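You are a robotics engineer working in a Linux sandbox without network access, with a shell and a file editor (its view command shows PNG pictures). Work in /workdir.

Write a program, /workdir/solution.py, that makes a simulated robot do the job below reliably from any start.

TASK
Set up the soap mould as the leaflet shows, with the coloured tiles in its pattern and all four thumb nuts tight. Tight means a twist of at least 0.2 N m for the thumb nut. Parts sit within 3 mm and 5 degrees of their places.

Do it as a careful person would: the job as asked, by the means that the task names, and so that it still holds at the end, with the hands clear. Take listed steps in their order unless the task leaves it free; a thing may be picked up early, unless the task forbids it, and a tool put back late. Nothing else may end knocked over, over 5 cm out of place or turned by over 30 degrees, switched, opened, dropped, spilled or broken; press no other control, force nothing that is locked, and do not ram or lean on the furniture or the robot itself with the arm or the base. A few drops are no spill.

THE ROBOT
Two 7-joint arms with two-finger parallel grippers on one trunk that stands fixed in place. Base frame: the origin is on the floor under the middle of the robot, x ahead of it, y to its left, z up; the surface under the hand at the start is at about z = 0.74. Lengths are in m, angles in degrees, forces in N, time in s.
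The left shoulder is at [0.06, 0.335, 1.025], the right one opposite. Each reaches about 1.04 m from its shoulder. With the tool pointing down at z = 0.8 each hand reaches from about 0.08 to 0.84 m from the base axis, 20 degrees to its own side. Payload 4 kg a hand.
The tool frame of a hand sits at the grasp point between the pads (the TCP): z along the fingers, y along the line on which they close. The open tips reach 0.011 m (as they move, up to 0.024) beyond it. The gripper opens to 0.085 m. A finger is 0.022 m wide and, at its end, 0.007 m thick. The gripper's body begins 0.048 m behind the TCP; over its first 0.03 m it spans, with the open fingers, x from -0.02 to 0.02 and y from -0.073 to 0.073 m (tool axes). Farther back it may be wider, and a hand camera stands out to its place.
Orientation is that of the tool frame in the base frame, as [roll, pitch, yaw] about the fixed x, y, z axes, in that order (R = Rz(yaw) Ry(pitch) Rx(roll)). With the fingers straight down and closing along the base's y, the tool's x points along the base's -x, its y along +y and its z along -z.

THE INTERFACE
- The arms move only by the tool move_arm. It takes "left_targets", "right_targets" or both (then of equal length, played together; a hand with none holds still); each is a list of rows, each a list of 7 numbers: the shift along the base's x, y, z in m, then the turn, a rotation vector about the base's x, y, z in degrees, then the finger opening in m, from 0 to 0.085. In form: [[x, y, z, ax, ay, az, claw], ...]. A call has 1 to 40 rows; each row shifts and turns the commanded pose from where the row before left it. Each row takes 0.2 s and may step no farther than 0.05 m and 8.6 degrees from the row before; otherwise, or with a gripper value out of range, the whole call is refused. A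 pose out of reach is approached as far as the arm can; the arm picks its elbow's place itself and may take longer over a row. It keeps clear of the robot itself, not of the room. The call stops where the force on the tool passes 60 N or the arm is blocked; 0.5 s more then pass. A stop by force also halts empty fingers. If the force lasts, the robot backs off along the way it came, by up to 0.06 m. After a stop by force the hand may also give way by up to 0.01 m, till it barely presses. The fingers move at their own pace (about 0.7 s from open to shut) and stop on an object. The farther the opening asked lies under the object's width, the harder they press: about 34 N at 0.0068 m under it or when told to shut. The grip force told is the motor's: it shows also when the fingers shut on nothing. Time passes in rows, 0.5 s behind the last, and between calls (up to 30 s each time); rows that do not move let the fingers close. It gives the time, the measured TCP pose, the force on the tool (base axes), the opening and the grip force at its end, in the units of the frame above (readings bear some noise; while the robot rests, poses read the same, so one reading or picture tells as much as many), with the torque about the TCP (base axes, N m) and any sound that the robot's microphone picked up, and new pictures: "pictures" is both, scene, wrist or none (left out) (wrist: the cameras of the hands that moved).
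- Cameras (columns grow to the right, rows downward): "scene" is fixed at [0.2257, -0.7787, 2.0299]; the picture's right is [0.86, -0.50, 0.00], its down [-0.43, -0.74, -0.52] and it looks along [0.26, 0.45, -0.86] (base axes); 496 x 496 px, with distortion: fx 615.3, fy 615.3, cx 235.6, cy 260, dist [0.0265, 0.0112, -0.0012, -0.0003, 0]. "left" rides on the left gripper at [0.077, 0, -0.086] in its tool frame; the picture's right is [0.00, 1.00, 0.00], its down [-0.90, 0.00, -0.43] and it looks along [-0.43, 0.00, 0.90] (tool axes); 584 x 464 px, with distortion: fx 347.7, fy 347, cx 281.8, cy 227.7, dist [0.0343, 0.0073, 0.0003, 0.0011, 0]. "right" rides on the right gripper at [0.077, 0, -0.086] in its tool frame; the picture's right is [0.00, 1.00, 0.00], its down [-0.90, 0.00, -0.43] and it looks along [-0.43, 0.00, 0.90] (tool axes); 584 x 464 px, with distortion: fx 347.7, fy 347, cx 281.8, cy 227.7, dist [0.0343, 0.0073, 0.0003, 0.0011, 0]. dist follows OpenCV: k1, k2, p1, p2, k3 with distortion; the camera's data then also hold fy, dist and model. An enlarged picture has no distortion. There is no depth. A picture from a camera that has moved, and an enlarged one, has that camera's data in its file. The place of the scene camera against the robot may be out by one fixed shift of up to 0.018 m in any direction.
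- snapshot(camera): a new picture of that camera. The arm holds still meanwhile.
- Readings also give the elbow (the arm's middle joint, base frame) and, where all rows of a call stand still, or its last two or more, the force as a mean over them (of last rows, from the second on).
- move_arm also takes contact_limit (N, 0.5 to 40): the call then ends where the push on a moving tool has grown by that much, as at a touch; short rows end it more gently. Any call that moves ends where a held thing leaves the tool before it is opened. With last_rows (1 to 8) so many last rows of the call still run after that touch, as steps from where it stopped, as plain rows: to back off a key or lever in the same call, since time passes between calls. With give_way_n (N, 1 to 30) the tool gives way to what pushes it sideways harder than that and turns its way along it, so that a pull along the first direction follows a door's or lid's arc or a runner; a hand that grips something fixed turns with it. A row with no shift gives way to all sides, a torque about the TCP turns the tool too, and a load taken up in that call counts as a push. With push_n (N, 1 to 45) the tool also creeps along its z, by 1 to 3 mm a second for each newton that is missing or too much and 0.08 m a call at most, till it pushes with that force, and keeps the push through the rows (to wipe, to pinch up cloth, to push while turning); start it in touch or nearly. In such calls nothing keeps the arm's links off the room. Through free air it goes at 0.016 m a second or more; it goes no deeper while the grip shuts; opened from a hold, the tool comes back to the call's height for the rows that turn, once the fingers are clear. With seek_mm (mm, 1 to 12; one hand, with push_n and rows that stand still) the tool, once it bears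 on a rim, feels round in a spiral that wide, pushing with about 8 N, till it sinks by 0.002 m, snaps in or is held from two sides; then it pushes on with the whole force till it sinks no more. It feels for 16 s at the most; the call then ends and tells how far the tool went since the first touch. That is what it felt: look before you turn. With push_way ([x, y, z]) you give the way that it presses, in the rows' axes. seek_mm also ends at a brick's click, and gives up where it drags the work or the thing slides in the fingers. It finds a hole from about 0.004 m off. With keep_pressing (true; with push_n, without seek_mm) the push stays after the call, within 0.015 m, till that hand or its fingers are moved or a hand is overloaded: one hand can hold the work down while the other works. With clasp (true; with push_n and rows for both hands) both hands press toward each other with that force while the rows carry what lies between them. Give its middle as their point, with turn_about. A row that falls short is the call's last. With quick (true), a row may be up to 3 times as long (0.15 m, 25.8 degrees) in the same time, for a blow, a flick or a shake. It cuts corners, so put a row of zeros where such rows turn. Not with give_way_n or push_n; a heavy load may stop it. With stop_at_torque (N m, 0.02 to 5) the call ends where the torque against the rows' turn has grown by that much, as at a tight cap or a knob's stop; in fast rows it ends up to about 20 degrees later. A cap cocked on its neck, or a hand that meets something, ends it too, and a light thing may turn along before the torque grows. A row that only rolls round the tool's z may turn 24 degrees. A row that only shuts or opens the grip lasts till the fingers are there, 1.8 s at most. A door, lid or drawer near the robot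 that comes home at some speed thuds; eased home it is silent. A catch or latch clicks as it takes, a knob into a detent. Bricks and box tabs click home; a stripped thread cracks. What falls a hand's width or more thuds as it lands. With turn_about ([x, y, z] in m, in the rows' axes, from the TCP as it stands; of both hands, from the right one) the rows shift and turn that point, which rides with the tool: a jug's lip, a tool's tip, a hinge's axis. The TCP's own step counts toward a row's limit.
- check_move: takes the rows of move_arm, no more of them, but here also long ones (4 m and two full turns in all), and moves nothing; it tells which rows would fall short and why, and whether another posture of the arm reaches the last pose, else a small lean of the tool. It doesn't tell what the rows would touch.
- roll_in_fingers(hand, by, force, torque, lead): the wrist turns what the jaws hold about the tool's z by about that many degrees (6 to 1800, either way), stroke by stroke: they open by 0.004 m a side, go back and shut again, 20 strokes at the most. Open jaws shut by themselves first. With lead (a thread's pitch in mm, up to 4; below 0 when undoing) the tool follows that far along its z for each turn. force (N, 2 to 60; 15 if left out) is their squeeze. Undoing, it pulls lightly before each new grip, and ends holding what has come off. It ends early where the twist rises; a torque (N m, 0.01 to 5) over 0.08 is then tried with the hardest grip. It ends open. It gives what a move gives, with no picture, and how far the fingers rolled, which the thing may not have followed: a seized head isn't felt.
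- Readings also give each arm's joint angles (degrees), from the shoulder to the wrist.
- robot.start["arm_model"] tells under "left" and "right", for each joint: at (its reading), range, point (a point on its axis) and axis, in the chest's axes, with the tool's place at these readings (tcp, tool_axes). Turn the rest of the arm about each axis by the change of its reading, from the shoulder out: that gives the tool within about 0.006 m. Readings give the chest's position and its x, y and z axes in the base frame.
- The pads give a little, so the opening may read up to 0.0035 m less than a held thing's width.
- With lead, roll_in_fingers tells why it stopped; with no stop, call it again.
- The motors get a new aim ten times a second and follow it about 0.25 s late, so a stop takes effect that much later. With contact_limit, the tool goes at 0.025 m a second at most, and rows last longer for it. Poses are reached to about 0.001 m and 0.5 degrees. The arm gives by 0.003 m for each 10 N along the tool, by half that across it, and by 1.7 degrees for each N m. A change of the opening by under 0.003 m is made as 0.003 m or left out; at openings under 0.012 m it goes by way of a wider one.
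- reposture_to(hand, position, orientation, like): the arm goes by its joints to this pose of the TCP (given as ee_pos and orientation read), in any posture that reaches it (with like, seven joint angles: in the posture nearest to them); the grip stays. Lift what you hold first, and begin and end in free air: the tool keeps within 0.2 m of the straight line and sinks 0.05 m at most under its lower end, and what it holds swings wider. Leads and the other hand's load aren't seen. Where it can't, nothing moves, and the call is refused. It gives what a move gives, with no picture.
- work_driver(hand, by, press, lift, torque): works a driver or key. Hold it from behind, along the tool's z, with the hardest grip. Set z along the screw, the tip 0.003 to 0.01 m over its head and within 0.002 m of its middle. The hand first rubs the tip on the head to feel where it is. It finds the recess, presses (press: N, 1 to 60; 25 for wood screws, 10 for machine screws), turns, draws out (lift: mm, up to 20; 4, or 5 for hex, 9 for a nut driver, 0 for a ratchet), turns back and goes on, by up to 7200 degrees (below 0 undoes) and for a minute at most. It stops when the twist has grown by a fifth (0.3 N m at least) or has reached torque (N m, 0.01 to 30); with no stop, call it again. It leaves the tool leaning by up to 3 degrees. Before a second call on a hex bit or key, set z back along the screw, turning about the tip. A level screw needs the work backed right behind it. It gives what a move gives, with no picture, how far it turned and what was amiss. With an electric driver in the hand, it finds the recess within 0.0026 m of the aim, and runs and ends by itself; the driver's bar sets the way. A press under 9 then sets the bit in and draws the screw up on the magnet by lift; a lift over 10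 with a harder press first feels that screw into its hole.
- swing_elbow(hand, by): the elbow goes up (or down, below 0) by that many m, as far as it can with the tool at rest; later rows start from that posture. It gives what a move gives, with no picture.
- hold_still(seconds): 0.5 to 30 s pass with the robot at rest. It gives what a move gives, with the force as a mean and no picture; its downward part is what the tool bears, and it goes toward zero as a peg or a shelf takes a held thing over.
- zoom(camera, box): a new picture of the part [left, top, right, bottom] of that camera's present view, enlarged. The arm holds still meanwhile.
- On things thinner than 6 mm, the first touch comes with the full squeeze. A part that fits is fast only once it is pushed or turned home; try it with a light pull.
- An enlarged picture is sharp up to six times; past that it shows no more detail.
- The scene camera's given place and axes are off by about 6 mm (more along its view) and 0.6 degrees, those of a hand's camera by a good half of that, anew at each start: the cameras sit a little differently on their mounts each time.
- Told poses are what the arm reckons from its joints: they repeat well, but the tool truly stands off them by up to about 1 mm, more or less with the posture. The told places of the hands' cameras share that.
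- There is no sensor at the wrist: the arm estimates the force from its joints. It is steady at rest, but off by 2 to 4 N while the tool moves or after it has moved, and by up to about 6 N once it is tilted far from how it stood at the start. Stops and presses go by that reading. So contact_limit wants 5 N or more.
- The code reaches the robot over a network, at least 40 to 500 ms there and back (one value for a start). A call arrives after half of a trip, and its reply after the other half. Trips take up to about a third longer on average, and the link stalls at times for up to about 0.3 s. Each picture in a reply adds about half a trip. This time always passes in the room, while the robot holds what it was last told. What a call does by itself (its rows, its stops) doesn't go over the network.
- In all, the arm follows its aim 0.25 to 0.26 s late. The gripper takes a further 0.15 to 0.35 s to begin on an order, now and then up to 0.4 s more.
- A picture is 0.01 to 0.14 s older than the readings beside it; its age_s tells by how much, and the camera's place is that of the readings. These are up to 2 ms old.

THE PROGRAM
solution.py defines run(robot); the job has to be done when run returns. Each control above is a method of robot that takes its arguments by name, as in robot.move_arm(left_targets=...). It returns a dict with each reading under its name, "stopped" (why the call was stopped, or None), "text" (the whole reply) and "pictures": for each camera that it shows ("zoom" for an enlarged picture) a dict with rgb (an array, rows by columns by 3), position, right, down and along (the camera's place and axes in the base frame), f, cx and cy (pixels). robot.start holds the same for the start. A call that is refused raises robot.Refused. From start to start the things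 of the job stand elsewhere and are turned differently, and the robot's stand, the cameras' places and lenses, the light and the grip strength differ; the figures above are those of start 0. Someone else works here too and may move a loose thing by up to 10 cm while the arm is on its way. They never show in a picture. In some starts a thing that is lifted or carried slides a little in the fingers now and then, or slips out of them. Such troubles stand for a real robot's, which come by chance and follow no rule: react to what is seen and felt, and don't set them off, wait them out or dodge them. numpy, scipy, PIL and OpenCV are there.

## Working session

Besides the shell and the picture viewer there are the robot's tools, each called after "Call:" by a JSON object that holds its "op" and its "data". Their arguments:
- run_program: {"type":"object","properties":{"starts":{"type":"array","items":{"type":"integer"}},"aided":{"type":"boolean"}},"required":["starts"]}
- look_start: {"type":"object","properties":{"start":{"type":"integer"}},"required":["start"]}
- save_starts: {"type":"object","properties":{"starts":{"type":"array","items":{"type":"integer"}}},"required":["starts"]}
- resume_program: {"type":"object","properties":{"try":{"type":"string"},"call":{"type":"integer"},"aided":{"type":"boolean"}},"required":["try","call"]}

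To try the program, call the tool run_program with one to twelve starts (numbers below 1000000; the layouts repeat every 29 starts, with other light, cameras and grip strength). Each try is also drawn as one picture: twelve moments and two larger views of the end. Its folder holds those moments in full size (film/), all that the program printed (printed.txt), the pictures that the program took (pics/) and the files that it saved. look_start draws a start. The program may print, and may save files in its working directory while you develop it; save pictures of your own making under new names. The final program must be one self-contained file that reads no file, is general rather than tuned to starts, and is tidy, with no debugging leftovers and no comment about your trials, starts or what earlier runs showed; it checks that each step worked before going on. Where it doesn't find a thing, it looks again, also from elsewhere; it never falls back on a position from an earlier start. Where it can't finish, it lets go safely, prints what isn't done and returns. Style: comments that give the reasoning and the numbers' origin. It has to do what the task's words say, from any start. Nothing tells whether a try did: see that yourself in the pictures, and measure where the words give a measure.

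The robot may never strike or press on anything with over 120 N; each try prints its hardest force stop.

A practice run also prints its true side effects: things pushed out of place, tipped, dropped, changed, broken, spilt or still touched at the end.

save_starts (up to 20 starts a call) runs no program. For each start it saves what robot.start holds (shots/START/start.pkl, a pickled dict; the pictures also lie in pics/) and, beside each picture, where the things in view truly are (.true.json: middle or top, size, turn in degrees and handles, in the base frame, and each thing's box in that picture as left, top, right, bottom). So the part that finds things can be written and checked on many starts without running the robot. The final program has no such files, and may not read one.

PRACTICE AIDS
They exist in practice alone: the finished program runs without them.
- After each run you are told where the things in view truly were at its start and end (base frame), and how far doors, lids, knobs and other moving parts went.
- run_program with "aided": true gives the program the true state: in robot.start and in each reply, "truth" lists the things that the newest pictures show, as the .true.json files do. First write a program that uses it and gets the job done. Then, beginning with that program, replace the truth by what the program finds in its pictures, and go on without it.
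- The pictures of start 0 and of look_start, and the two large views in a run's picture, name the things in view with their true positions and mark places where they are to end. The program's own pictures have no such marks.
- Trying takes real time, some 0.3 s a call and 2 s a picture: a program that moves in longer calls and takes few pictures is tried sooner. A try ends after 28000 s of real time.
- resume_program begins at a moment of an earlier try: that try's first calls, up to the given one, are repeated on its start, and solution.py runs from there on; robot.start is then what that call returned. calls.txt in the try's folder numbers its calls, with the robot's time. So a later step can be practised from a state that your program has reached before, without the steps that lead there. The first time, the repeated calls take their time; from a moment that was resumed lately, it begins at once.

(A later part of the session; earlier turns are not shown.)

```bash
cd /workdir; cat src/10_view.py src/15_find.py
```

```text
# ---------------------------------------------------------------- pictures

class View:
    """One picture with the pose (x right, y down, z along) and lens of its camera."""

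    def __init__(self, picture, pose, fingers=(), table=np.zeros(3)):
        self.pose = pose
        self.fingers = fingers     # boxes of the hand that hide a part of the picture
        self.table = table         # the tone that the table top has in this camera
        self.rgb = np.asarray(picture["rgb"], np.float32)
        self.size = np.array(self.rgb.shape[1::-1])
        self.f = np.array([picture["f"], picture.get("fy", picture["f"])])
        self.c = np.array([picture["cx"], picture["cy"]])
        self.dist = np.asarray(picture.get("dist", np.zeros(5)), float)
        # Edges are found in log colour, so that shade and sunlight count alike.
        self.log = cv2.GaussianBlur(np.log(self.rgb + 25.0), (0, 0), 0.7)
        red, green, blue = np.moveaxis(np.log(cv2.GaussianBlur(self.rgb, (0, 0), 0.8) + 4), -1, 0)
        self.own_tone = np.dstack([red - green, blue - green, green])

    @property
    def eye(self):
        return self.pose[:3, 3]

    @property
    def tone(self):
        """Log of red to green, of blue to green and of green, counted from the table's."""
        return self.own_tone - np.float32(self.table)

    def covered(self, boxes):
        """The pixels that some boxes, or the fingers, cover."""
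        mask = np.zeros(self.rgb.shape[:2], np.uint8)
        for T, half in [*boxes, *self.fingers]:
            corners = put(T, CORNERS * half)
            if put(inv(self.pose), corners)[:, 2].max() > 0:
                at = np.clip(self.pixels(corners), -5000, 5000)
                cv2.fillConvexPoly(mask, cv2.convexHull(np.rint(at).astype(np.int32)), 1)
        return mask > 0

    def bend(self, xy):
        k1, k2, p1, p2, k3 = self.dist
        x, y = xy[..., 0], xy[..., 1]
        r2 = np.minimum(x * x + y * y, 4.0)
        k = 1 + r2 * (k1 + r2 * (k2 + r2 * k3))
        return np.stack([x * k + 2 * p1 * x * y + p2 * (r2 + 2 * x * x),
                         y * k + p1 * (r2 + 2 * y * y) + 2 * p2 * x * y], -1)

    def pixels(self, points, pose=None):
        q = put(inv(self.pose if pose is None else pose), points)
        return self.bend(q[..., :2] / np.maximum(q[..., 2:], 1e-3)) * self.f + self.c

    def rays(self, pixels):
        want = (np.asarray(pixels, float) - self.c) / self.f
        xy = want.copy()
        for _ in range(5):
            xy += want - self.bend(xy)
        return unit(np.concatenate([xy, np.ones_like(xy[..., :1])], -1)) @ self.pose[:3, :3].T

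    def on_level(self, pixels, z):
        d = self.rays(pixels)
        return self.eye + d * ((z - self.eye[2]) / np.minimum(d[..., 2:], -1e-3))

    def inside(self, pixels, margin=0):
        return ((pixels >= margin) & (pixels <= self.size - 1 - margin)).all(-1)

    def sees(self, points, boxes=(), margin=0):
        """Which points lie in the picture with no box (pose, half size) in front."""
        points = np.asarray(points, float)
        ok = self.inside(self.pixels(points), margin)
        for T, half in [*boxes, *self.fingers]:
            back = inv(T)
            o = put(back, self.eye)
            d = put(back, points) - o
            d = np.where(np.abs(d) < 1e-9, 1e-9, d)
            a, b = (-half - o) / d, (half - o) / d
            enter, leave = np.minimum(a, b).max(-1), np.maximum(a, b).min(-1)
            ok &= ~((enter < leave) & (enter < 1) & (leave > 0))
        return ok


def sample(image, pixels):
    """Bilinear lookup of an image at an array (..., 2) of pixels; a mask is 0 beyond its rim."""
    flat_ = np.asarray(pixels, np.float32).reshape(-1, 2)
    n, width = len(flat_), 1024
    grid = np.zeros((-(-max(n, 1) // width) * width, 2), np.float32)
    grid[:n] = flat_
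    out = cv2.remap(image, grid.reshape(-1, width, 2), None, cv2.INTER_LINEAR,
                    borderMode=cv2.BORDER_REPLICATE if image.ndim == 3 else cv2.BORDER_CONSTANT)
    return out.reshape(-1, *image.shape[2:])[:n].reshape(*np.shape(pixels)[:-1], *image.shape[2:])


# ------------------------------------------------------- edge models and fit

def box(low, high):
    """A box as its pose and half size, from two opposite corners in mm."""
    low, high = np.array(low) * MM, np.array(high) * MM
    return frame((low + high) / 2), np.abs(high - low) / 2


def moved(T, boxes, grow=0.0):
    return [(T @ B, half + grow) for B, half in boxes]


def lowest(boxes):
    return min(T[2, 3] - np.abs(T[2, :3]) @ half for T, half in boxes)


def clearance(these, those):
    """Least distance between two sets of boxes along their separating axes; below 0 they cut."""
    if not len(these) or not len(those):
        return np.inf
    pairs = np.array(list(itertools.product(range(len(these)), range(len(those))))).T
    (A, a), (B, b) = [[np.array(column)[k] for column in zip(*boxes)]
                      for boxes, k in zip((these, those), pairs)]
    u, v = A[:, :3, :3].transpose(0, 2, 1), B[:, :3, :3].transpose(0, 2, 1)
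    axes = np.concatenate([u, v, unit(np.cross(u[:, :, None], v[:, None]).reshape(-1, 9, 3))], 1)
    apart = (np.abs(axes @ (A - B)[:, :3, 3:]) - np.abs(axes @ A[:, :3, :3]) @ a[..., None]
             - np.abs(axes @ B[:, :3, :3]) @ b[..., None])[..., 0]
    return float(np.where(np.abs(axes).sum(2) > 0.5, apart, -np.inf).max(1).min())


class Shape:
    """A thing as points on its edges and as solid boxes. It is drawn in mm and kept in m."""

    def __init__(self, step):
        self.step = step
        self.points, self.tangents, self.faces = np.zeros((3, 0, 3))
        self.boxes, self.posts = [], []

    def add(self, points, tangents, faces=(0, 0, 0)):
        """faces: the normal of a wall that has to face the camera for the point to show."""
        self.points = np.r_[self.points, points * MM]
        self.tangents = np.r_[self.tangents, np.broadcast_to(tangents, points.shape)]
        self.faces = np.r_[self.faces, np.broadcast_to(faces, points.shape)]

    def line(self, a, b, face=(0, 0, 0), step=None):
        a, b = np.array(a, float), np.array(b, float)
        n = max(2, round(norm(b - a) / (step or self.step)))
        self.add(a + (b - a) * ((np.arange(n) + 0.5) / n)[:, None], unit(b - a), face)

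    def loop(self, corners, z, wall=0):
        """A level outline, anticlockwise; wall=1 for the foot of a wall, -1 for that of a pit."""
        for a, b in zip(corners, np.roll(corners, -1, 0)):
            self.line((*a, z), (*b, z), wall * np.array([b[1] - a[1], a[0] - b[0], 0]))

    def ring(self, x, y, z, rx, ry=None, n=24, wall=0):
        a = (np.arange(n) + 0.5) * 2 * np.pi / n
        c, s, ry = np.cos(a), np.sin(a), ry or rx
        self.add(np.c_[x + rx * c, y + ry * s, z + 0 * a], unit(np.c_[-rx * s, ry * c, 0 * a]),
                 unit(np.c_[ry * c, rx * s, 0 * a]) * wall)

    def prism(self, corners, low, high, axis=2):
        """All edges of an outline that is drawn out along an axis."""
        for a, b in zip(np.array(corners, float), np.roll(np.array(corners, float), -1, 0)):
            for level in (low, high):
                self.line(np.insert(a, axis, level), np.insert(b, axis, level))
            self.line(np.insert(a, axis, low), np.insert(a, axis, high))

    def solid(self, low, high):
        self.boxes.append(box(low, high))

    def post(self, x, y, z0, z1, radius):
        """An upright cylinder: its outline depends on where it is seen from."""
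        self.posts.append(np.array([x, y, z0, z1, radius]) * MM)

    def joined(self, members):
        """This shape together with others, given as (shape, pose in this one's frame)."""
        whole = Shape(self.step)
        whole.posts = self.posts
        for shape, T in [(self, np.eye(4)), *members]:
            whole.add(put(T, shape.points) / MM, shape.tangents @ T[:3, :3].T, shape.faces @ T[:3, :3].T)
            whole.boxes += moved(T, shape.boxes)
        return whole

    def shown(self, view, T, others=(), margin=3):
        """The edge points (own frame) and their tangents that a view shows."""
        eye = put(inv(T), view.eye)
        keep = ((eye - self.points) * self.faces).sum(1) >= 0
        P, D = [self.points[keep]], [self.tangents[keep]]
        for x, y, z0, z1, radius in self.posts:
            side = unit(np.array([eye[1] - y, x - eye[0], 0.0])) * radius
            z = np.arange(z0 + MM, z1, 2 * MM)
            for s in (side, -side):
                P.append(np.c_[x + s[0] + 0 * z, y + s[1] + 0 * z, z])
                D.append(np.tile(UP, (len(z), 1)))
        P, D = np.concatenate(P), np.concatenate(D)
        # An edge that points at the camera has no direction in the picture.
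        ok = np.abs((unit(P - eye) * D).sum(1)) < 0.97
        # The boxes are taken a little small, or they would hide their own edges.
        ok &= view.sees(put(T, P), [*moved(T, self.boxes, -0.15 * MM), *others], margin)
        return P[ok], D[ok]


def rectangle(hx, hy, x=0.0, y=0.0):
    return np.array([(x - hx, y - hy), (x + hx, y - hy), (x + hx, y + hy), (x - hx, y + hy)])


class Probe:
    """Edge strength across the expected edges of a shape in one view.

    strength[i, k] belongs to point i, (k - half) half-pixels along its normal."""

    def __init__(self, view, shape, T, others, reach):
        self.view, self.half = view, int(2 * reach)
        self.P, D = shape.shown(view, T, others)
        self.at = view.pixels(put(T, self.P))
        along = unit(view.pixels(put(T, self.P + 1e-4 * D)) - self.at)
        self.normal = np.c_[-along[:, 1], along[:, 0]]
        t = np.arange(-self.half - 1, self.half + 2) / 2
        grid = (self.at[:, None, None] + self.normal[:, None, None] * t[:, None, None]
                + along[:, None, None] * np.array([-2.0, -1, 0, 1, 2])[:, None])
        profile = sample(view.log, grid).mean(2)
        self.strength = np.linalg.norm(profile[:, 2:] - profile[:, :-2], axis=-1)
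        self.strength *= view.inside(grid[:, 1:-1, 2], 1)

    def offsets(self, T, camera=None):
        """How far (px) the points move across their edges when the part stands at T."""
        return ((self.view.pixels(put(T, self.P), camera) - self.at) * self.normal).sum(1)

    def slopes(self, T):
        here = self.offsets(T)
        return np.stack([self.offsets(T @ nudge(d)) - here for d in np.eye(6) * 1e-5], 1) / 1e-5

    def peaks(self, expected, window):
        """Place (px) and weight of the best edge within a window of the expected places."""
        s = self.strength
        t = (np.arange(1, s.shape[1] - 1) - self.half) / 2
        low, mid, high = s[:, :-2], s[:, 1:-1], s[:, 2:]
        worth = (np.sqrt(mid) * ((mid >= low) & (mid > high))
                 * np.exp(-0.5 * ((t - expected[:, None]) / window) ** 2))
        i, k = np.arange(len(s)), worth.argmax(1)
        a, b, c = low[i, k], mid[i, k], high[i, k]
        place = t[k] + 0.25 * (a - c) / np.minimum(a - 2 * b + c, -1e-9)
        # Grain gives slopes up to about 0.012 per pixel; clear edges give 0.06 and more.
        return place, np.clip((b - 0.012) / 0.05, 0, 1) * (worth[i, k] > 0)


def fit(views, shape, T, doubt, others=(), search=True):
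    """Pose of a shape near T whose edges match the views best.

    doubt: how far each of the six pose values (own axes) may be off; 0 holds it fixed.
    Returns the pose, the share of its shown edge points that lie on an edge of the
    picture, and the count of those points."""
    start, free = T, np.flatnonzero(doubt > 0)
    size = np.abs(shape.points).max()
    per_metre = [v.f[0] / max(norm(T[:3, 3] - v.eye), 0.08) for v in views]
    if search:
        # Neighbouring edges look alike, so all are matched at once: random poses within
        # the doubt, drawn ever closer round the best ones, on ever less blurred profiles.
        slack = norm(doubt[:3]) + doubt[3:].max() * size
        probes = [Probe(v, shape, T, others, min(1.3 * slack * k + 3, 70))
                  for v, k in zip(views, per_metre)]
        probes = [p for p in probes if len(p.P)]
        if not probes:
            return T, 0.0, 0
        slopes = [p.slopes(T)[:, free] * doubt[free] for p in probes]
        rng = np.random.default_rng(0)
        tries = rng.uniform(-1, 1, (1500, len(free)))
        for width in (0.16, 0.08, 0.04, 0.02):
            score = np.zeros(len(tries))
            for p, J in zip(probes, slopes):
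                blur = max(1.0, 0.8 * width * np.sqrt((J ** 2).sum(1).mean()))
                s = ndimage.gaussian_filter1d(np.sqrt(np.minimum(p.strength, 0.15)), blur, axis=1)
                s -= np.median(s, 1, keepdims=True)
                s[:, [0, -1]] = 0
                k = np.clip(np.rint(2 * tries @ J.T).astype(int) + p.half, 0, 2 * p.half)
                score += s[np.arange(len(s)), k].sum(1)
            best = tries[np.argsort(-score)[:25]]
            tries = np.r_[best, np.clip(np.repeat(best, 20, 0)
                                        + rng.normal(0, width * 0.7, (500, len(free))), -1.2, 1.2)]
        d = np.zeros(6)
        d[free] = best[0] * doubt[free]
        T = T @ nudge(d)
    for windows in ((3.0, 2.0, 1.5), (1.5, 1.0, 1.0)):
        probes = [p for p in (Probe(v, shape, T, others, 8) for v in views) if len(p.P)]
        if not probes:
            return T, 0.0, 0
        J = np.concatenate([p.slopes(T) for p in probes])[:, free] * doubt[free]
        for window in windows:
            now = [p.offsets(T) for p in probes]
            found = [p.peaks(e, window) for p, e in zip(probes, now)]
            miss = np.concatenate([f[0] - e for f, e in zip(found, now)])
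            clear = np.concatenate([f[1] for f in found])
            # Errors of neighbouring points go together: they count as 2 px each.
            w = clear / (1 + (miss / window) ** 2) ** 2 / 2.0 ** 2
            off = gap(start, T)[free] / doubt[free]
            d = np.zeros(6)
            d[free] = doubt[free] * np.linalg.solve((J.T * w) @ J + np.eye(len(free)),
                                                    (J.T * w) @ miss - off)
            T = T @ nudge(d)
    return T, float(np.mean((np.abs(miss) < 1.5) & (clear > 0.15))), len(miss)


# --------------------------------------------------------- finding by colour

# Hue, its half width (degrees) and least saturation of each material. They are counted from
# the table's tone, which takes out the cast of the camera and of the light.
TINTS = {"pink": (17, 22, 0.17), "yellow": (-77, 14, 0.3), "green": (-136, 25, 0.2),
         "blue": (125, 25, 0.2), "wood": (-51, 12, 0.16), "brown": (-27, 15, 0.15),
         "brass": (-72, 20, 0.22)}


def tinted(tone, tint):
    """From 1 where a tone surely is of a material to -1 where it surely is not."""
    red, blue, bright = np.moveaxis(tone, -1, 0)
    saturation = np.hypot(red, blue)
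    if tint in TINTS:
        hue, width, least = TINTS[tint]
        off = np.abs(wrap(np.degrees(np.arctan2(blue, red)) - hue))
        if tint == "brass":
            least = np.interp(bright, (0.3, 0.6), (least, 0.08))      # it pales where it glares
        sure = np.minimum((width - off) / 3, (saturation - least) / 0.03)
    else:
        # Grey and white things are less green than the table, and mostly brighter.
        sure = (0.8 * red + 0.5 * blue + 0.03 * np.clip(bright, -0.2, 1) - 0.032) / 0.012
        if tint == "white":
            sure = np.minimum(sure, np.minimum((0.17 - saturation) / 0.03, (bright + 0.45) / 0.1))
        else:
            sure = np.maximum(sure, np.maximum((saturation - 0.1) / 0.03, (-0.9 - bright) / 0.1))
    return np.clip(sure, -1, 1).astype(np.float32)


class Outline:
    """Probes on the edges of a convex prism (mm), to tell how well it covers a patch of colour."""

    def __init__(self, corners, low, high):
        corners = np.c_[corners, np.zeros(len(corners))]
        walls = unit(np.cross(np.roll(corners, -1, 0) - corners, UP))
        probes = []
        for a, b, wall, before in zip(corners, np.roll(corners, -1, 0), walls, np.roll(walls, 1, 0)):
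            n = int(np.clip(norm(b - a) / 15, 1, 4))
            for k, (z, lid) in itertools.product(range(n), ((low, -UP), (high, UP))):
                probes.append((a + (b - a) * (k + 0.5) / n + z * UP, wall, lid))
            probes.append((a + (low + high) / 2 * UP, wall, before))
        points, self.one, self.other = np.array(probes).transpose(1, 0, 2)
        self.points = points * MM
        self.middle = np.array([0, 0, low + high]) / 2 * MM
        self.half = np.abs(self.points - self.middle).max(0)

    def match(self, masks, R, t, margin):
        """For poses (R, t): the summed step from colour inside to none outside, and its most."""
        out = unit(self.one + self.other) * margin
        inner = self.points - np.clip(out, -0.8 * self.half, 0.8 * self.half)
        world = np.r_[inner, self.points + out] @ R.transpose(0, 2, 1) + t[:, None]
        total, most = np.zeros((2, len(t)))
        for view, mask in masks:
            eye = np.einsum("ni,nij->nj", view.eye - t, R)
            # The edges between a face that is turned to the camera and one that is not.
            rim = np.not_equal(*[eye @ n.T > (self.points * n).sum(1) for n in (self.one, self.other)])
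            inside, outside = np.split(sample(mask, view.pixels(world)), 2, 1)
            total += ((inside - outside) * rim).sum(1)
            most += ((np.abs(inside) + np.abs(outside)) * rim).sum(1)
        return total, most


def climb(score, poses, steps, rng):
    """Improve each row of poses by random trials with shrinking steps."""
    for shrink in 0.72 ** np.arange(10):
        trials = poses[:, None] + rng.normal(0, shrink, (len(poses), 40, len(steps))) * steps
        trials[:, 0] = poses
        best = score(trials.reshape(-1, len(steps))).reshape(len(poses), -1).argmax(1)
        poses = trials[np.arange(len(poses)), best]
    return poses


def distinct(poses, scores, count, apart):
    """Indices of the best poses whose places lie apart from one another."""
    kept = []
    while len(kept) < count and scores.max() > -np.inf:
        kept.append(scores.argmax())
        scores = np.where(np.hypot(*(poses[:, :2] - poses[kept[-1], :2]).T) < apart, -np.inf, scores)
    return kept


def propose(masks, outline, rest, allowed, lift=0.0, tilt=0.0):
    """Likely poses of a thing in masks (view, image), as (pose, goodness, summed match).

    rest: how it is turned as it lies; allowed(points): where it may be;
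    lift, tilt: how far (m, degrees) it may be off lying flat on the table."""
    rng = np.random.default_rng(0)
    height = TABLE + np.abs(rest[2]) @ outline.half
    seeds = np.concatenate([view.on_level(np.argwhere(mask > 0.5)[::3, ::-1], height + lift / 2)
                            for view, mask in masks])
    seeds = seeds[allowed(seeds)]
    if not len(seeds):
        return []
    masks = [(view, mask) for view, mask in masks if view.inside(view.pixels(seeds[::7])).any()]
    bounds = np.array([(0, -tilt, -tilt), (lift, tilt, tilt)])

    def frames(poses):
        # A pose is x, y, heading, lift and two tilts; a tilt raises the thing by itself.
        up, roll, pitch = np.clip(poses[:, 3:], *bounds).T
        R = Rotation.from_euler("xyz", np.c_[roll, pitch, poses[:, 2]], degrees=True).as_matrix() @ rest
        middle = np.c_[poses[:, :2], TABLE + np.abs(R[:, 2]) @ outline.half + up]
        return R, middle - R @ outline.middle

    def scorer(margin):
        soft = [(view, cv2.GaussianBlur(mask, (0, 0), 0.5 * margin * view.f[0] / (view.eye[2] - TABLE)))
                for view, mask in masks]
        return lambda poses: outline.match(soft, *frames(poses), margin)[0]

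    size = outline.half.max()
    n = int(np.clip(len(seeds), 1000, 5000))
    poses = np.c_[seeds[rng.integers(len(seeds), size=n), :2], rng.uniform(0, 180, n),
                  rng.uniform(*bounds, (n, 3)) * (1, 0.5, 0.5)]
    coarse, fine = scorer(3 * MM + size / 20), scorer(2.5 * MM)
    poses = poses[distinct(poses, coarse(poses), 14, 0.018)]
    steps = np.r_[size / 6, size / 6, 10, bounds[1] / 4]
    poses = climb(coarse, poses, steps, rng)
    poses = climb(fine, poses[distinct(poses, coarse(poses), 7, 0.012)], steps / 4, rng)
    R, t = frames(poses)
    total, most = outline.match(masks, R, t, 2.5 * MM)
    # A thing that shows with only a few probes must not pass for a good match.
    return [(frame(t[k], R[k]), total[k] / (most[k] + 6), total[k]) for k in distinct(poses, total, 7, 0.012)]
```

```bash
cd /workdir; cat src/40_scene.py src/25_leaflet.py; cat dev/harness.py dev/mk dev/dry.py dev/t_scene.py dev/ov.py dev/gt.py dev/lg dev/pv.py dev/sum.py
```

```text
# ------------------------------------------------------------------- scene

# The part of the table that the arms can work on, in cells of 1 cm.
CELLS = np.stack([*np.meshgrid(np.arange(0.2, 1.0, 0.01), np.arange(-0.8, 0.8, 0.01), indexing="ij"),
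                  np.full((80, 160), TABLE)], -1)
ON_FACE = turn("x", 90)


def table_tone(views):
    """The table's tone in a camera: the commonest one in the middle of the work area."""
    spots = CELLS[28:64, 20:140].reshape(-1, 3)
    tones = np.concatenate([sample(v.own_tone, v.pixels(spots[v.sees(spots)])) for v in views])
    tone = np.median(tones, 0)
    for _ in range(3):
        apart = np.abs(tones - tone)[:, :2].max(1)
        tone = np.median(tones[apart <= max(0.05, apart.min())], 0)
    return tone


def sliding(T, mm, degrees, else_=0):
    """The doubt of a pose that may have slid and turned on the table; else_ is that of height and tilt."""
    upright = np.arange(3) == np.abs(T[2, :3]).argmax()
    return spread(np.where(upright, else_, mm), np.where(upright, degrees, else_))


def levelled(kind, T):
    """A pose set level on the table or the rack if it nearly lies so, and whether it does not."""
    k = np.abs(T[2, :3]).argmax()
    spin = np.cross(T[:3, k] * np.sign(T[2, k]), UP)
    centre, half = kind.hull
    middle = (T @ centre)[:3, 3]
    for floor in (TABLE, TABLE + RACK.size[2]):
        if norm(spin) < np.radians(2.5) and abs(middle[2] - half[k] - floor) < 3 * MM:
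            rot = Rotation.from_rotvec(spin).as_matrix() @ T[:3, :3]
            return frame((*middle[:2], floor + half[k]), rot) @ inv(centre), False
    return T, True


class Scene:
    """What is known of the things on the table, and how they are found in views."""

    def __init__(self):
        self.parts, self.base, self.rack, self.card = [], None, None, []
        self.ground = np.zeros(CELLS.shape[:2])       # distance to the table's rim or a strange thing

    def things(self, *but):
        return [p for p in (self.base, self.rack, *self.parts) if p is not None and p not in but]

    def obstacles(self, point, *but, within=0.36):
        near = [p for p in self.things(*but) if norm(p.middle - point) < within]
        return moved(np.eye(4), self.card, 8 * MM) + [b for p in near for b in p.bulk]

    def screens(self, *but):
        """The boxes that may hide an edge."""
        return [b for p in self.things(*but) for b in moved(np.eye(4), p.solids, -0.15 * MM)]

    def mould(self):
        return BASE.shape.joined([(p.kind.shape, p.seat) for p in self.parts if p.seat is not None])

    def set_base(self, T):
        self.base.pose = T
        for p in self.parts:
            if p.seat is not None:
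                p.pose = T @ p.seat

    def map_ground(self, views):
        spots = CELLS.reshape(-1, 3)
        known = np.zeros(len(spots), bool)
        for p in self.things():
            known |= (np.abs(put(inv(p.pose @ p.kind.hull[0]), spots)) < p.kind.hull[1] + 0.025).all(1)
        bare = np.zeros(len(spots), bool)
        for view in views:
            bare |= view.sees(spots) & (sample(tinted(view.tone, None), view.pixels(spots)) < 0)
        bare, known = bare.reshape(CELLS.shape[:2]), known.reshape(CELLS.shape[:2])
        # The table's front rim runs across the robot: its rows are the ones that are mostly bare.
        table = ndimage.binary_closing(bare | known, iterations=2)
        table[:np.argmax((bare | known)[:, 30:130].mean(1) > 0.7)] = False
        labels, _ = ndimage.label(table)
        table = ndimage.binary_fill_holes(labels == np.bincount(labels[table]).argmax())
        self.ground = ndimage.distance_transform_edt(table) * 0.01

    def inland(self, points):
        """How far points lie inside the free part of the table."""
        at = (np.asarray(points)[..., :2] - CELLS[0, 0, :2]) / 0.01
        return ndimage.map_coordinates(self.ground, np.moveaxis(at, -1, 0), order=1)

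    def masks(self, kind, views, *but):
        """Each view with where it shows the kind's colour; 0 where a known thing is in the way."""
        known = self.things(*but)
        alike = {"brass": ("brass", "yellow", "wood")}.get(kind.tint, (kind.tint,))
        tall = [b for p in known if p.kind not in (BASE, RACK) for b in p.bulk]
        same = [b for p in known if p.kind.tint in alike for b in moved(np.eye(4), p.bulk, 2 * MM)]
        masks = []
        for view in views:
            mask = tinted(view.tone, kind.tint)
            if kind.tint in ("wood", "brass") and self.rack is not None:
                # The rack's hue lies close to that of shaded wood, which then counts for less.
                mask[view.covered(self.rack.solids) & (view.tone[..., 2] < -0.2) & (mask > 0)] *= 0.3
            mask[view.covered(tall) & (mask < 0) | view.covered(same + self.card)] = 0
            masks.append((view, mask))
        return masks

    def sharpen(self, kind, views, T, *but, flips=(np.eye(4),), doubt=4, count=2):
        """Fit a thing to the edges in the views nearest to it; returns pose and share.

        What lies level on the table or the rack is held so; all else is free to tilt."""
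        middle = put(T, kind.hull[0][:3, 3])
        views = sorted((v for v in views if v.sees(middle[None], margin=5)[0]),
                       key=lambda v: norm(v.eye - middle))[:count] or views
        fits = []
        for flip in flips:
            start, free = levelled(kind, T @ flip)
            for _ in range(1 + free):
                doubts = sliding(start, doubt, 4, 4 * (free or count > 2))
                pose, share, edges = fit(views, kind.shape, start, doubts, self.screens(*but))
                start, free = levelled(kind, pose)
            # A way round that shows few edges must not win just because these few all match.
            fits.append((edges * (share - 0.5), start, share))
        note("    flips", kind.name, [round(f[2], 2) for f in fits])  #dev
        return max(fits, key=lambda f: f[0])[1:]

    def find(self, kind, views, *but, near=None, fallen=False):
        """The pose of a thing of a kind that is not known yet, or None."""
        def allowed(points):
            inside = ((points > CELLS[0, 0]) & (points < CELLS[-1, -1]))[:, :2].all(1)
            return inside if near is None else inside & (np.hypot(*(points - near)[:, :2].T) < 0.3)

        # The ways to lie (rotation, lift, tilt): boards may rest on the rack, a fallen part on anything.
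        rests = {END: [(np.eye(3), 0.008, 7), (ON_FACE, 0.018, 12)], SHORT: [(np.eye(3), 0.008, 0)],
                 LONG: [(np.eye(3), 0.008, 0)]}.get(kind, [(np.eye(3), 0, 0)])
        flips = [flip for flip in kind.flips if fallen or flip[2, 2] > 0]
        if fallen:
            rests = [(rest, *play) for rest in (np.eye(3), ON_FACE) for play in ((0, 0), (0.06, 30))]
        masks = self.masks(kind, views, *but)
        found = [(good - lift, T) for rest, lift, tilt in rests
                 for T, good, _ in propose(masks, kind.outline, rest, allowed, lift, tilt)]
        # No two things take up the same room.
        known = [b for p in self.things(self.rack, *but) for b in p.solids]
        found = sorted((f for f in found if clearance(moved(f[1], kind.shape.boxes), known) > -5 * MM),
                       key=lambda f: -f[0])
        fits = [(good, *self.sharpen(kind, views, T, *but, flips=flips))
                for good, T in found[:3] if good > max(0.4, found[0][0] - 0.12)]
        good, T, share = max(fits, key=lambda f: f[0] + f[2], default=(0, None, 0))
        note("  found", kind.name, good, share, T is None or T[:3, 3])  #dev
        return T if good + share > 1.3 else None

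    def take_stock(self, views):
        """Look for all that is still missing in the views; returns the kinds that are left."""
        if self.base is None:
            T = self.find(BASE, views)
            self.base = None if T is None else Part(BASE, T)
        if self.rack is None and (T := self.find(RACK, views)) is not None:
            # The rack's plate looks the same both ways round; the dividers in its slots do not.
            ways = [[(kind, *self.sharpen(kind, views, R @ slot, doubt=3)) for kind, slot in SLOTS]
                    for R in (T, T @ RACK.spun("z", 180))]
            k = np.argmax([sum(share for *_, share in way) for way in ways])
            note("  rack", [[round(w[2], 2) for w in way] for way in ways])  #dev
            self.rack = Part(RACK, T @ RACK.spun("z", 180 * k))
            self.parts += [Part(kind, pose) for kind, pose, share in ways[k] if share > 0.65]
        for kind in self.missing():
            if kind in self.missing() and (T := self.find(kind, views)) is not None:
                self.parts.append(Part(kind, T))
        return self.missing() + [BASE] * (self.base is None) + [RACK] * (self.rack is None)

    def missing(self):
        left = list(KIT)
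        for part in self.parts:
            if part.kind in left:
                left.remove(part.kind)
        return left


# ----------------------------------------------------------------- leaflet
# A tent card, 423 wide, whose face of 300 leans back at 60 degrees. Its frame lies in the
# middle of the face's foot, x away from the robot.

FACE = frame(rot=turn("y", -60) @ turn("z", -90))     # x to the reader's right, y up the face
PANEL = FACE @ frame((0.101, 0.0453, 0))              # middle of the drawing "from above"
PANEL_SCALE = 0.374
CARD = moved(FACE, [box((-212, 0, -60), (212, 300, 0))])


def card_shape():
    """The rim of the face, and that of the base in the drawing."""
    face, panel = Shape(10), Shape(4)
    face.loop(rectangle(211.5, 150, 0, 150), 0)
    panel.loop(rectangle(132, 92) * PANEL_SCALE, 0)
    return Shape(10).joined([(face, FACE), (panel, PANEL)])


def panel_match(view, poses):
    """How well cards at poses (x, y, heading) match the drawing, and each pocket's colours."""
    cells = np.concatenate([rectangle(13, 20, x, y) for x, y in POCKETS])
    boards = [(x, y) for x in (-70, -25, 25, 70) for y in (-70, 70)]
    boards += [(x, y) for x in (-95, 95) for y in (-40, -15, 15, 40)]
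    R = Rotation.from_euler("z", poses[:, 2:], degrees=True).as_matrix()

    def shows(spots, tints):
        spots = put(PANEL, np.c_[spots, np.zeros(len(spots))] * PANEL_SCALE * MM)
        world = spots @ R.transpose(0, 2, 1) + np.c_[poses[:, :2], np.full(len(R), TABLE)][:, None]
        tone = sample(view.tone, view.pixels(world))
        return np.stack([tinted(tone, tint) for tint in tints], -1)

    colours = shows(cells, COLOURS).reshape(len(R), 8, 4, 4).mean(2)
    return (2 * colours.max(2).mean(1) + shows(boards, ["wood"]).mean((1, 2))) / 3, colours


def find_card(view):
    """The card's pose, from the drawing of the tiles and the card's rim; None if it is not seen."""
    cold = np.maximum(tinted(view.tone, "blue"), tinted(view.tone, "green")) > 0
    seeds = view.on_level(np.argwhere(cold)[:, ::-1], TABLE + PANEL[2, 3])[:, :2]
    if not len(seeds):
        return None
    rng = np.random.default_rng(0)
    yaw = rng.uniform(-30, 30, 8000)
    middles = seeds[rng.integers(len(seeds), size=len(yaw))] + rng.normal(0, 0.008, (len(yaw), 2))
    offset = Rotation.from_euler("z", yaw[:, None], degrees=True).apply(PANEL[:3, 3])[:, :2]
    poses = np.c_[middles - offset, yaw]
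    poses = poses[distinct(poses, panel_match(view, poses)[0], 12, 0.006)]
    poses = climb(lambda trials: panel_match(view, trials)[0], poses, (0.006, 0.003, 4), rng)
    x, y, yaw = poses[panel_match(view, poses)[0].argmax()]
    T, share, _ = fit([view], card_shape(), flat(x, y, TABLE, yaw), spread((15, 8, 0), (0, 0, 8)))
    note("card", share)  #dev
    return T if share > 0.4 else None


def read_pattern(view, card):
    """The colour of each pocket, or None unless each is plain and each colour comes twice."""
    colours = panel_match(view, np.array([[*card[:2, 3], heading(card)]]))[1][0]
    ranked = np.sort(colours, 1)
    pattern = [COLOURS[k] for k in colours.argmax(1)]
    plain = (ranked[:, -1] - ranked[:, -2]).min() > 0.7
    return pattern if plain and sorted(pattern) == sorted(COLOURS * 2) else None


# ---- dev harness
import pickle as _pickle, time as _time
class _Spy:
    def __init__(s,robot):
        s._r=robot; s.start=robot.start; s.Refused=robot.Refused; s.n=0; s.f=open('calls.log','w'); s.last=dict(robot.start); s.tag=''
        _pickle.dump(dict(robot.start),open('start.pkl','wb'))
    def __getattr__(s,name):
        def f(**k):
            r=getattr(s._r,name)(**k); s.n+=1; s.last.update(r)
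            h='left' if ('left_targets' in k or k.get('hand')=='left' or k.get('camera')=='left') else 'right'
            o={a:(b if not a.endswith('targets') else len(b)) for a,b in k.items()}
            L=s.last
            s.f.write(f"{s.n} t={L['time_s']} {name} {o} -> {L[h+'_ee_pos']} {L[h+'_orientation']} F{L[h+'_contact_force']} T{L[h+'_ft_torque']} w{L[h+'_grip_width']} g{L[h+'_grip_force']} q7={L[h+'_joint angles'][6]} {r.get('stopped') or ''}")
            ex={a:b for a,b in r.items() if a not in s.start and a not in('truth',) and 'allow a turn' not in a}
            s.f.write(f" {ex if ex else ''}\n"); s.f.flush()
            for c,p in r.get('pictures',{}).items():
                p=dict(p); p['hand']=h; p['r']={a:b for a,b in L.items() if a not in('pictures','text','arm_model')}
                p['png']=cv2.imencode('.png',p.pop('rgb'))[1]
                _pickle.dump(p,open(f'p{s.n:04d}.pkl','wb'))
            return r
        return f
def S(d): return np.round(np.asarray(d)*[1e3,1e3,1e3,57.3,57.3,57.3],2)
_run=run
_spy=None
def note(*a):
    _spy.f.write('   # '+' '.join(str(np.round(x,2 if np.abs(x).max()>1.2 or np.size(x)==3 else 4).tolist() if isinstance(x,(np.ndarray,np.floating,float)) else x) for x in a)+'\n'); _spy.f.flush()
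def run(robot):
    global _spy
    _spy=_Spy(robot); t=_time.time()
    try: _run(_spy)
    finally: note('real time',_time.time()-t)
class _P(_pickle.Pickler):
    def persistent_id(s,o):
        if isinstance(o,Kind): return ('k',o.name)
        if isinstance(o,Link): return ('l',)
        if isinstance(o,type) and globals().get(o.__name__) is o and o.__name__ in ('Scene','Planner','Arm','Part','View','Grip','Shape','Job','Slot','Hands'): return ('c',o.__name__)
def checkpoint(b):
    with open(f'state{_spy.n:04d}.pkl','wb') as f: _P(f).dump(b)
    note('checkpoint',_spy.n)
def restore(robot,path):
    link=Link(robot)
    class U(_pickle.Unpickler):
        def persistent_load(s,p):
            if p[0]=='l': return link
            if p[0]=='c': return globals()[p[1]]
            return [k for k in (BASE,RACK,SIDE,END,SHORT,LONG,NUT,*TILES.values()) if k.name==p[1]][0]
    return U(open(path,'rb')).load()
#!/bin/sh
cd /workdir; cat src/[0-8]*.py "$@" dev/harness.py > solution.py; python -m py_compile solution.py && rm -rf __pycache__
import lib
from ov import *
import time
class Rb:
    start=pickle.load(open('/workdir/shots/0/start.pkl','rb'))
class Dry(Job):
    def pick(s,arm,part,grip):
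        s.log.append(f'{part.kind.name[:2]}{arm.hand[0].upper()}{grip.lean or ""}{"" if grip.proper else "*"}{"r"*bool(grip.roll)}'); arm.part,arm.way,arm.held=part,grip,inv(grip.tool)
    def set_down(s,arm,pose): s.log[-1]+=f'>({pose[0,3]:.2f},{pose[1,3]:.2f})'; arm.part.pose=pose; arm.part.state='known'; arm.part=None
    def hand_over(s,giver):
        t=s.arms[giver is s.arms[0]]; pose,grip=s.meeting(giver.part.kind,giver,giver.way); s.log[-1]+='~'
        t.part,t.way,t.held=giver.part,grip,inv(grip.tool); giver.part=None; return t
    def insert(s,arm,seat): p=arm.part; p.seat=seat; p.pose=s.base.pose@seat; arm.part=None
    def let_go(s,*a): pass
    def confirm(s,*a): pass
    def screw(s,*a): pass
    def inspect(s,p): p.state='known'
    def find_again(s,p): raise Trouble('missing')
    def slide_base(s):
        pull=s.best_slide()
        if pull is None: raise Trouble('noslide')
        shift,tools,swept,in_way=pull
        if in_way: return s.relay(in_way[0],(),swept)
        s.log.append(f'SLIDE{shift[0]*100:.0f},{shift[1]*100:.0f}'); s.set_base(shifted(s.base.pose,shift))
Arm.look=lambda s:None
def make(n):
    j=Dry(Rb); sc=scene(n); j.__dict__.update(sc.__dict__); j.log=[]
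    j.slots=slots([dict(y='yellow',b='blue',g='green',p='pink')[c] for c in 'ybgppgby']); return j
def play(j):
    for slot in j.slots:
        try:
            for _ in range(8):
                j.advance(slot)
                if slot.filled: break
            else: j.log.append('LOOP')
        except Trouble as t: j.log.append(f'!!{t}')
if __name__=='__main__':
    for n in map(int,sys.argv[1:]):
        j=make(n); t=time.time(); play(j); print(n,f'{time.time()-t:.0f}s',*j.log,flush=True)
import lib
from gt import *
import time
log=[]
lib.note=lambda *a: log.append(a)
for n in map(int,sys.argv[1:]):
    vs,M,d=survey(n); balance(vs); G=gt(n); s=Scene(); t=time.time(); log.clear()
    s.card=moved(find_card(vs[6]),CARD); vs=vs[:6]
    left=s.take_stock(vs); s.map_ground(vs); o=[]
    for p in s.things():
        q=[q for q in G if q.kind is p.kind or q.kind.tile and p.kind.tile]
        e=min([norm(p.middle-x.middle) for x in q]+[9])*1e3
        if 3<e<9000: o.append(f'{p}:err{e:.0f}')
        if levelled(p.kind,p.pose)[1]: o.append(f'{p}:free z{(p.middle[2]-TABLE)*1e3:.0f} {p.pose[2,:3].round(2)}')
    f=[(a[2]+a[3],a[1],round(a[2],2),round(a[3],2)) for a in log if a[0]=='  found']
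    r=[a[1] for a in log if a[0]=='  rack']
    print(n,f'{time.time()-t:.0f}s',[k.name for k in left],sorted(f)[0][1:],f[0][2:],[(min(x),round(sum(x),1)) for x in r[0]],*o); pickle.dump(([(p.kind.name,p.pose) for p in s.things()],s.card,s.ground),open(f'cache/s{n}.pkl','wb'))
from gt import *
KN={k.name:k for k in KIT+[BASE,RACK]}
def scene(n):
    P,card,ground=pickle.load(open(f'/workdir/dev/cache/s{n}.pkl','rb')); s=Scene(); s.card,s.ground=card,ground
    for k,T in P:
        p=Part(KN[k],T)
        if k=='base': s.base=p
        elif k=='rack': s.rack=p
        else: s.parts.append(p)
    return s
if __name__=='__main__':
    ims=[]
    for a in sys.argv[1:]:
        n,i=map(int,a.split(':')); vs,M,d=survey(n); s=scene(n); im=None
        for p in s.things():
            if p.kind in (END,NUT): im=draw(vs[i],[(p.kind.shape,p.pose)],2,s.screens(p),im)
        ims.append(im[:760])
    mont(ims,'v/a.png',3,sys.argv[1:],.55)
from data import *
def gt(n):
    tr=truth(n); parts=[]; shorts=[t for t in tr if 'short' in t['name']]
    for t in tr:
        nm=t['name']; c=t['centre']; z=t['foot_top_z'][0]
        if 'base' in nm: parts.append(Part(BASE,flat(c[0],c[1],z,t['yaw'])))
        if 'tile' in nm: parts.append(Part(TILES['pink'],flat(c[0],c[1],z,t['yaw']+90)))
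        if 'side' in nm: parts.append(Part(SIDE,flat(c[0],c[1],z,t['yaw'])))
        if 'end' in nm:
            T=flat(*c,t['yaw']+90)
            if t['tilt']>80: T=T@frame(rot=turn('x',90))
            parts.append(Part(END,T@frame((0,0,-.02)))); parts[-1].tilt=t['tilt']
        if 'short' in nm: parts.append(Part(SHORT,flat(c[0],c[1],z,t['yaw'])))
    if len(shorts)==3:
        yaw=shorts[0]['yaw']; m=sorted(shorts,key=lambda t:put(inv(flat(0,0,0,yaw)),t['centre'])[1])[1]
        R=flat(*m['centre'][:2],TABLE,m['yaw'])@frame((-.027,.042,0))
        parts+=[Part(RACK,R),Part(LONG,R@flat(-.069,0,.008,90))]
    return parts
#!/bin/sh
# lg run_start from to
awk -v a=$2 -v b=$3 '/^[0-9]/{n=$1} n>=a&&n<=b' /workdir/runs/$(echo $1 | sed s/_/_start/)/calls.log | grep -v '# settle' | sed -e "s/ {'left_mean.*//; s/ {'taken.*//; s/ {'stopped.*//; s/_targets//; s/move_arm //; s/ T\[[^]]*\]//; s/; the commanded.*//; s/'//g; s/ q7=[-0-9.]*//" | cut -c1-${4:-170}
# pv.py run:n1,n2 run:a-b ... : montage of saved pictures
from lib import *
ims=[];names=[]
for arg in sys.argv[1:]:
    r,a=arg.split(':'); d=glob.glob(f'/workdir/runs/{r.replace("_","_start")}*')[0]
    fs=sorted(glob.glob(d+'/p*.pkl'))
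    if '-' in a: lo,hi=map(int,a.split('-')); fs=[f for f in fs if lo<=int(f[-8:-4])<=hi]
    else: fs=[f for f in fs if str(int(f[-8:-4])) in a.split(',')]
    ims+=[cv2.imdecode(pickle.load(open(f,'rb'))['png'],1) for f in fs]; names+=[r+':'+f[-8:-4] for f in fs]
mont(ims,'/workdir/dev/v/a.png',3 if len(ims)<7 else 4,names,scale=1 if len(ims)<4 else .75)
import glob,re,sys,ast,numpy as np
for d in sorted(glob.glob(f'/workdir/runs/{sys.argv[1]}_*')):
    L=open(d+'/calls.log').read().split('\n'); cur='';n=0;g=[];out=[]
    for l in L:
        if l[:1].isdigit():
            n=int(l.split()[0]); m=re.search(r' g([\d.]+) ',l)
            if m and float(m[1])>5: g.append(float(m[1]))
            if 'sound' in l or 'heard' in l: out.append(f'{n} SOUND {l[-150:]}')
        if '=====' in l: cur=l[11:]
        if re.search('TROUBLE|MOVED|HIGH|BAD',l): out.append(f'{n} {cur}: {l[5:200]}')
        if l.startswith('   # in hand'):
            v=np.array(ast.literal_eval(l[l.index('['):l.index(']')+1]))
            if np.abs(v[:3]).max()>2 or np.abs(v[3:]).max()>2.5: out.append(f'{n} {cur}: {l[5:200]}')
    print(d[-7:],'grip',np.median(g),L[-2][5:]); print('\n'.join('    '+o for o in out))
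```

```bash
cd /workdir; dev/mk; wc -l solution.py; cd dev; timeout 500 python dry.py 29 35 44 46 49
```

```text
1898 solution.py
29 4s yeR blR grR piR piR grR48>(0.48,-0.16) grR blR24 yeR grL grL enL enL12 shL shL shL loL SLIDE0,-12 thR thR thR thR24>(0.48,-0.28) thR
35 3s yeR12 blL grL piR24 piR24 grR24 blR36 yeR36 grL SLIDE-10,-6 grL12 enL12 enLr>(0.50,0.12) enL shL shL shL loL thR thR thR>(0.52,-0.18) thL thR
44 6s yeR blR grR piR piR12 grR blR yeR grL grL enL enL*>(0.36,0.14) enL*~ shL shL shL loL thL thR thR thR
46 5s yeR blR grL piR piL12 grR blR12 yeR24 grL grL enL enL12*>(0.48,0.12) enL*~>(0.48,-0.16) enL shL shL shL12 loL thR thR thR>(0.48,-0.16) thL thR
49 4s yeR blR grR piR piR grL24 blR12 yeR grL grL enL12 enL*~ shL shL shL loL SLIDE2,-12 thR thR thR thR24>(0.46,-0.14) thR
```

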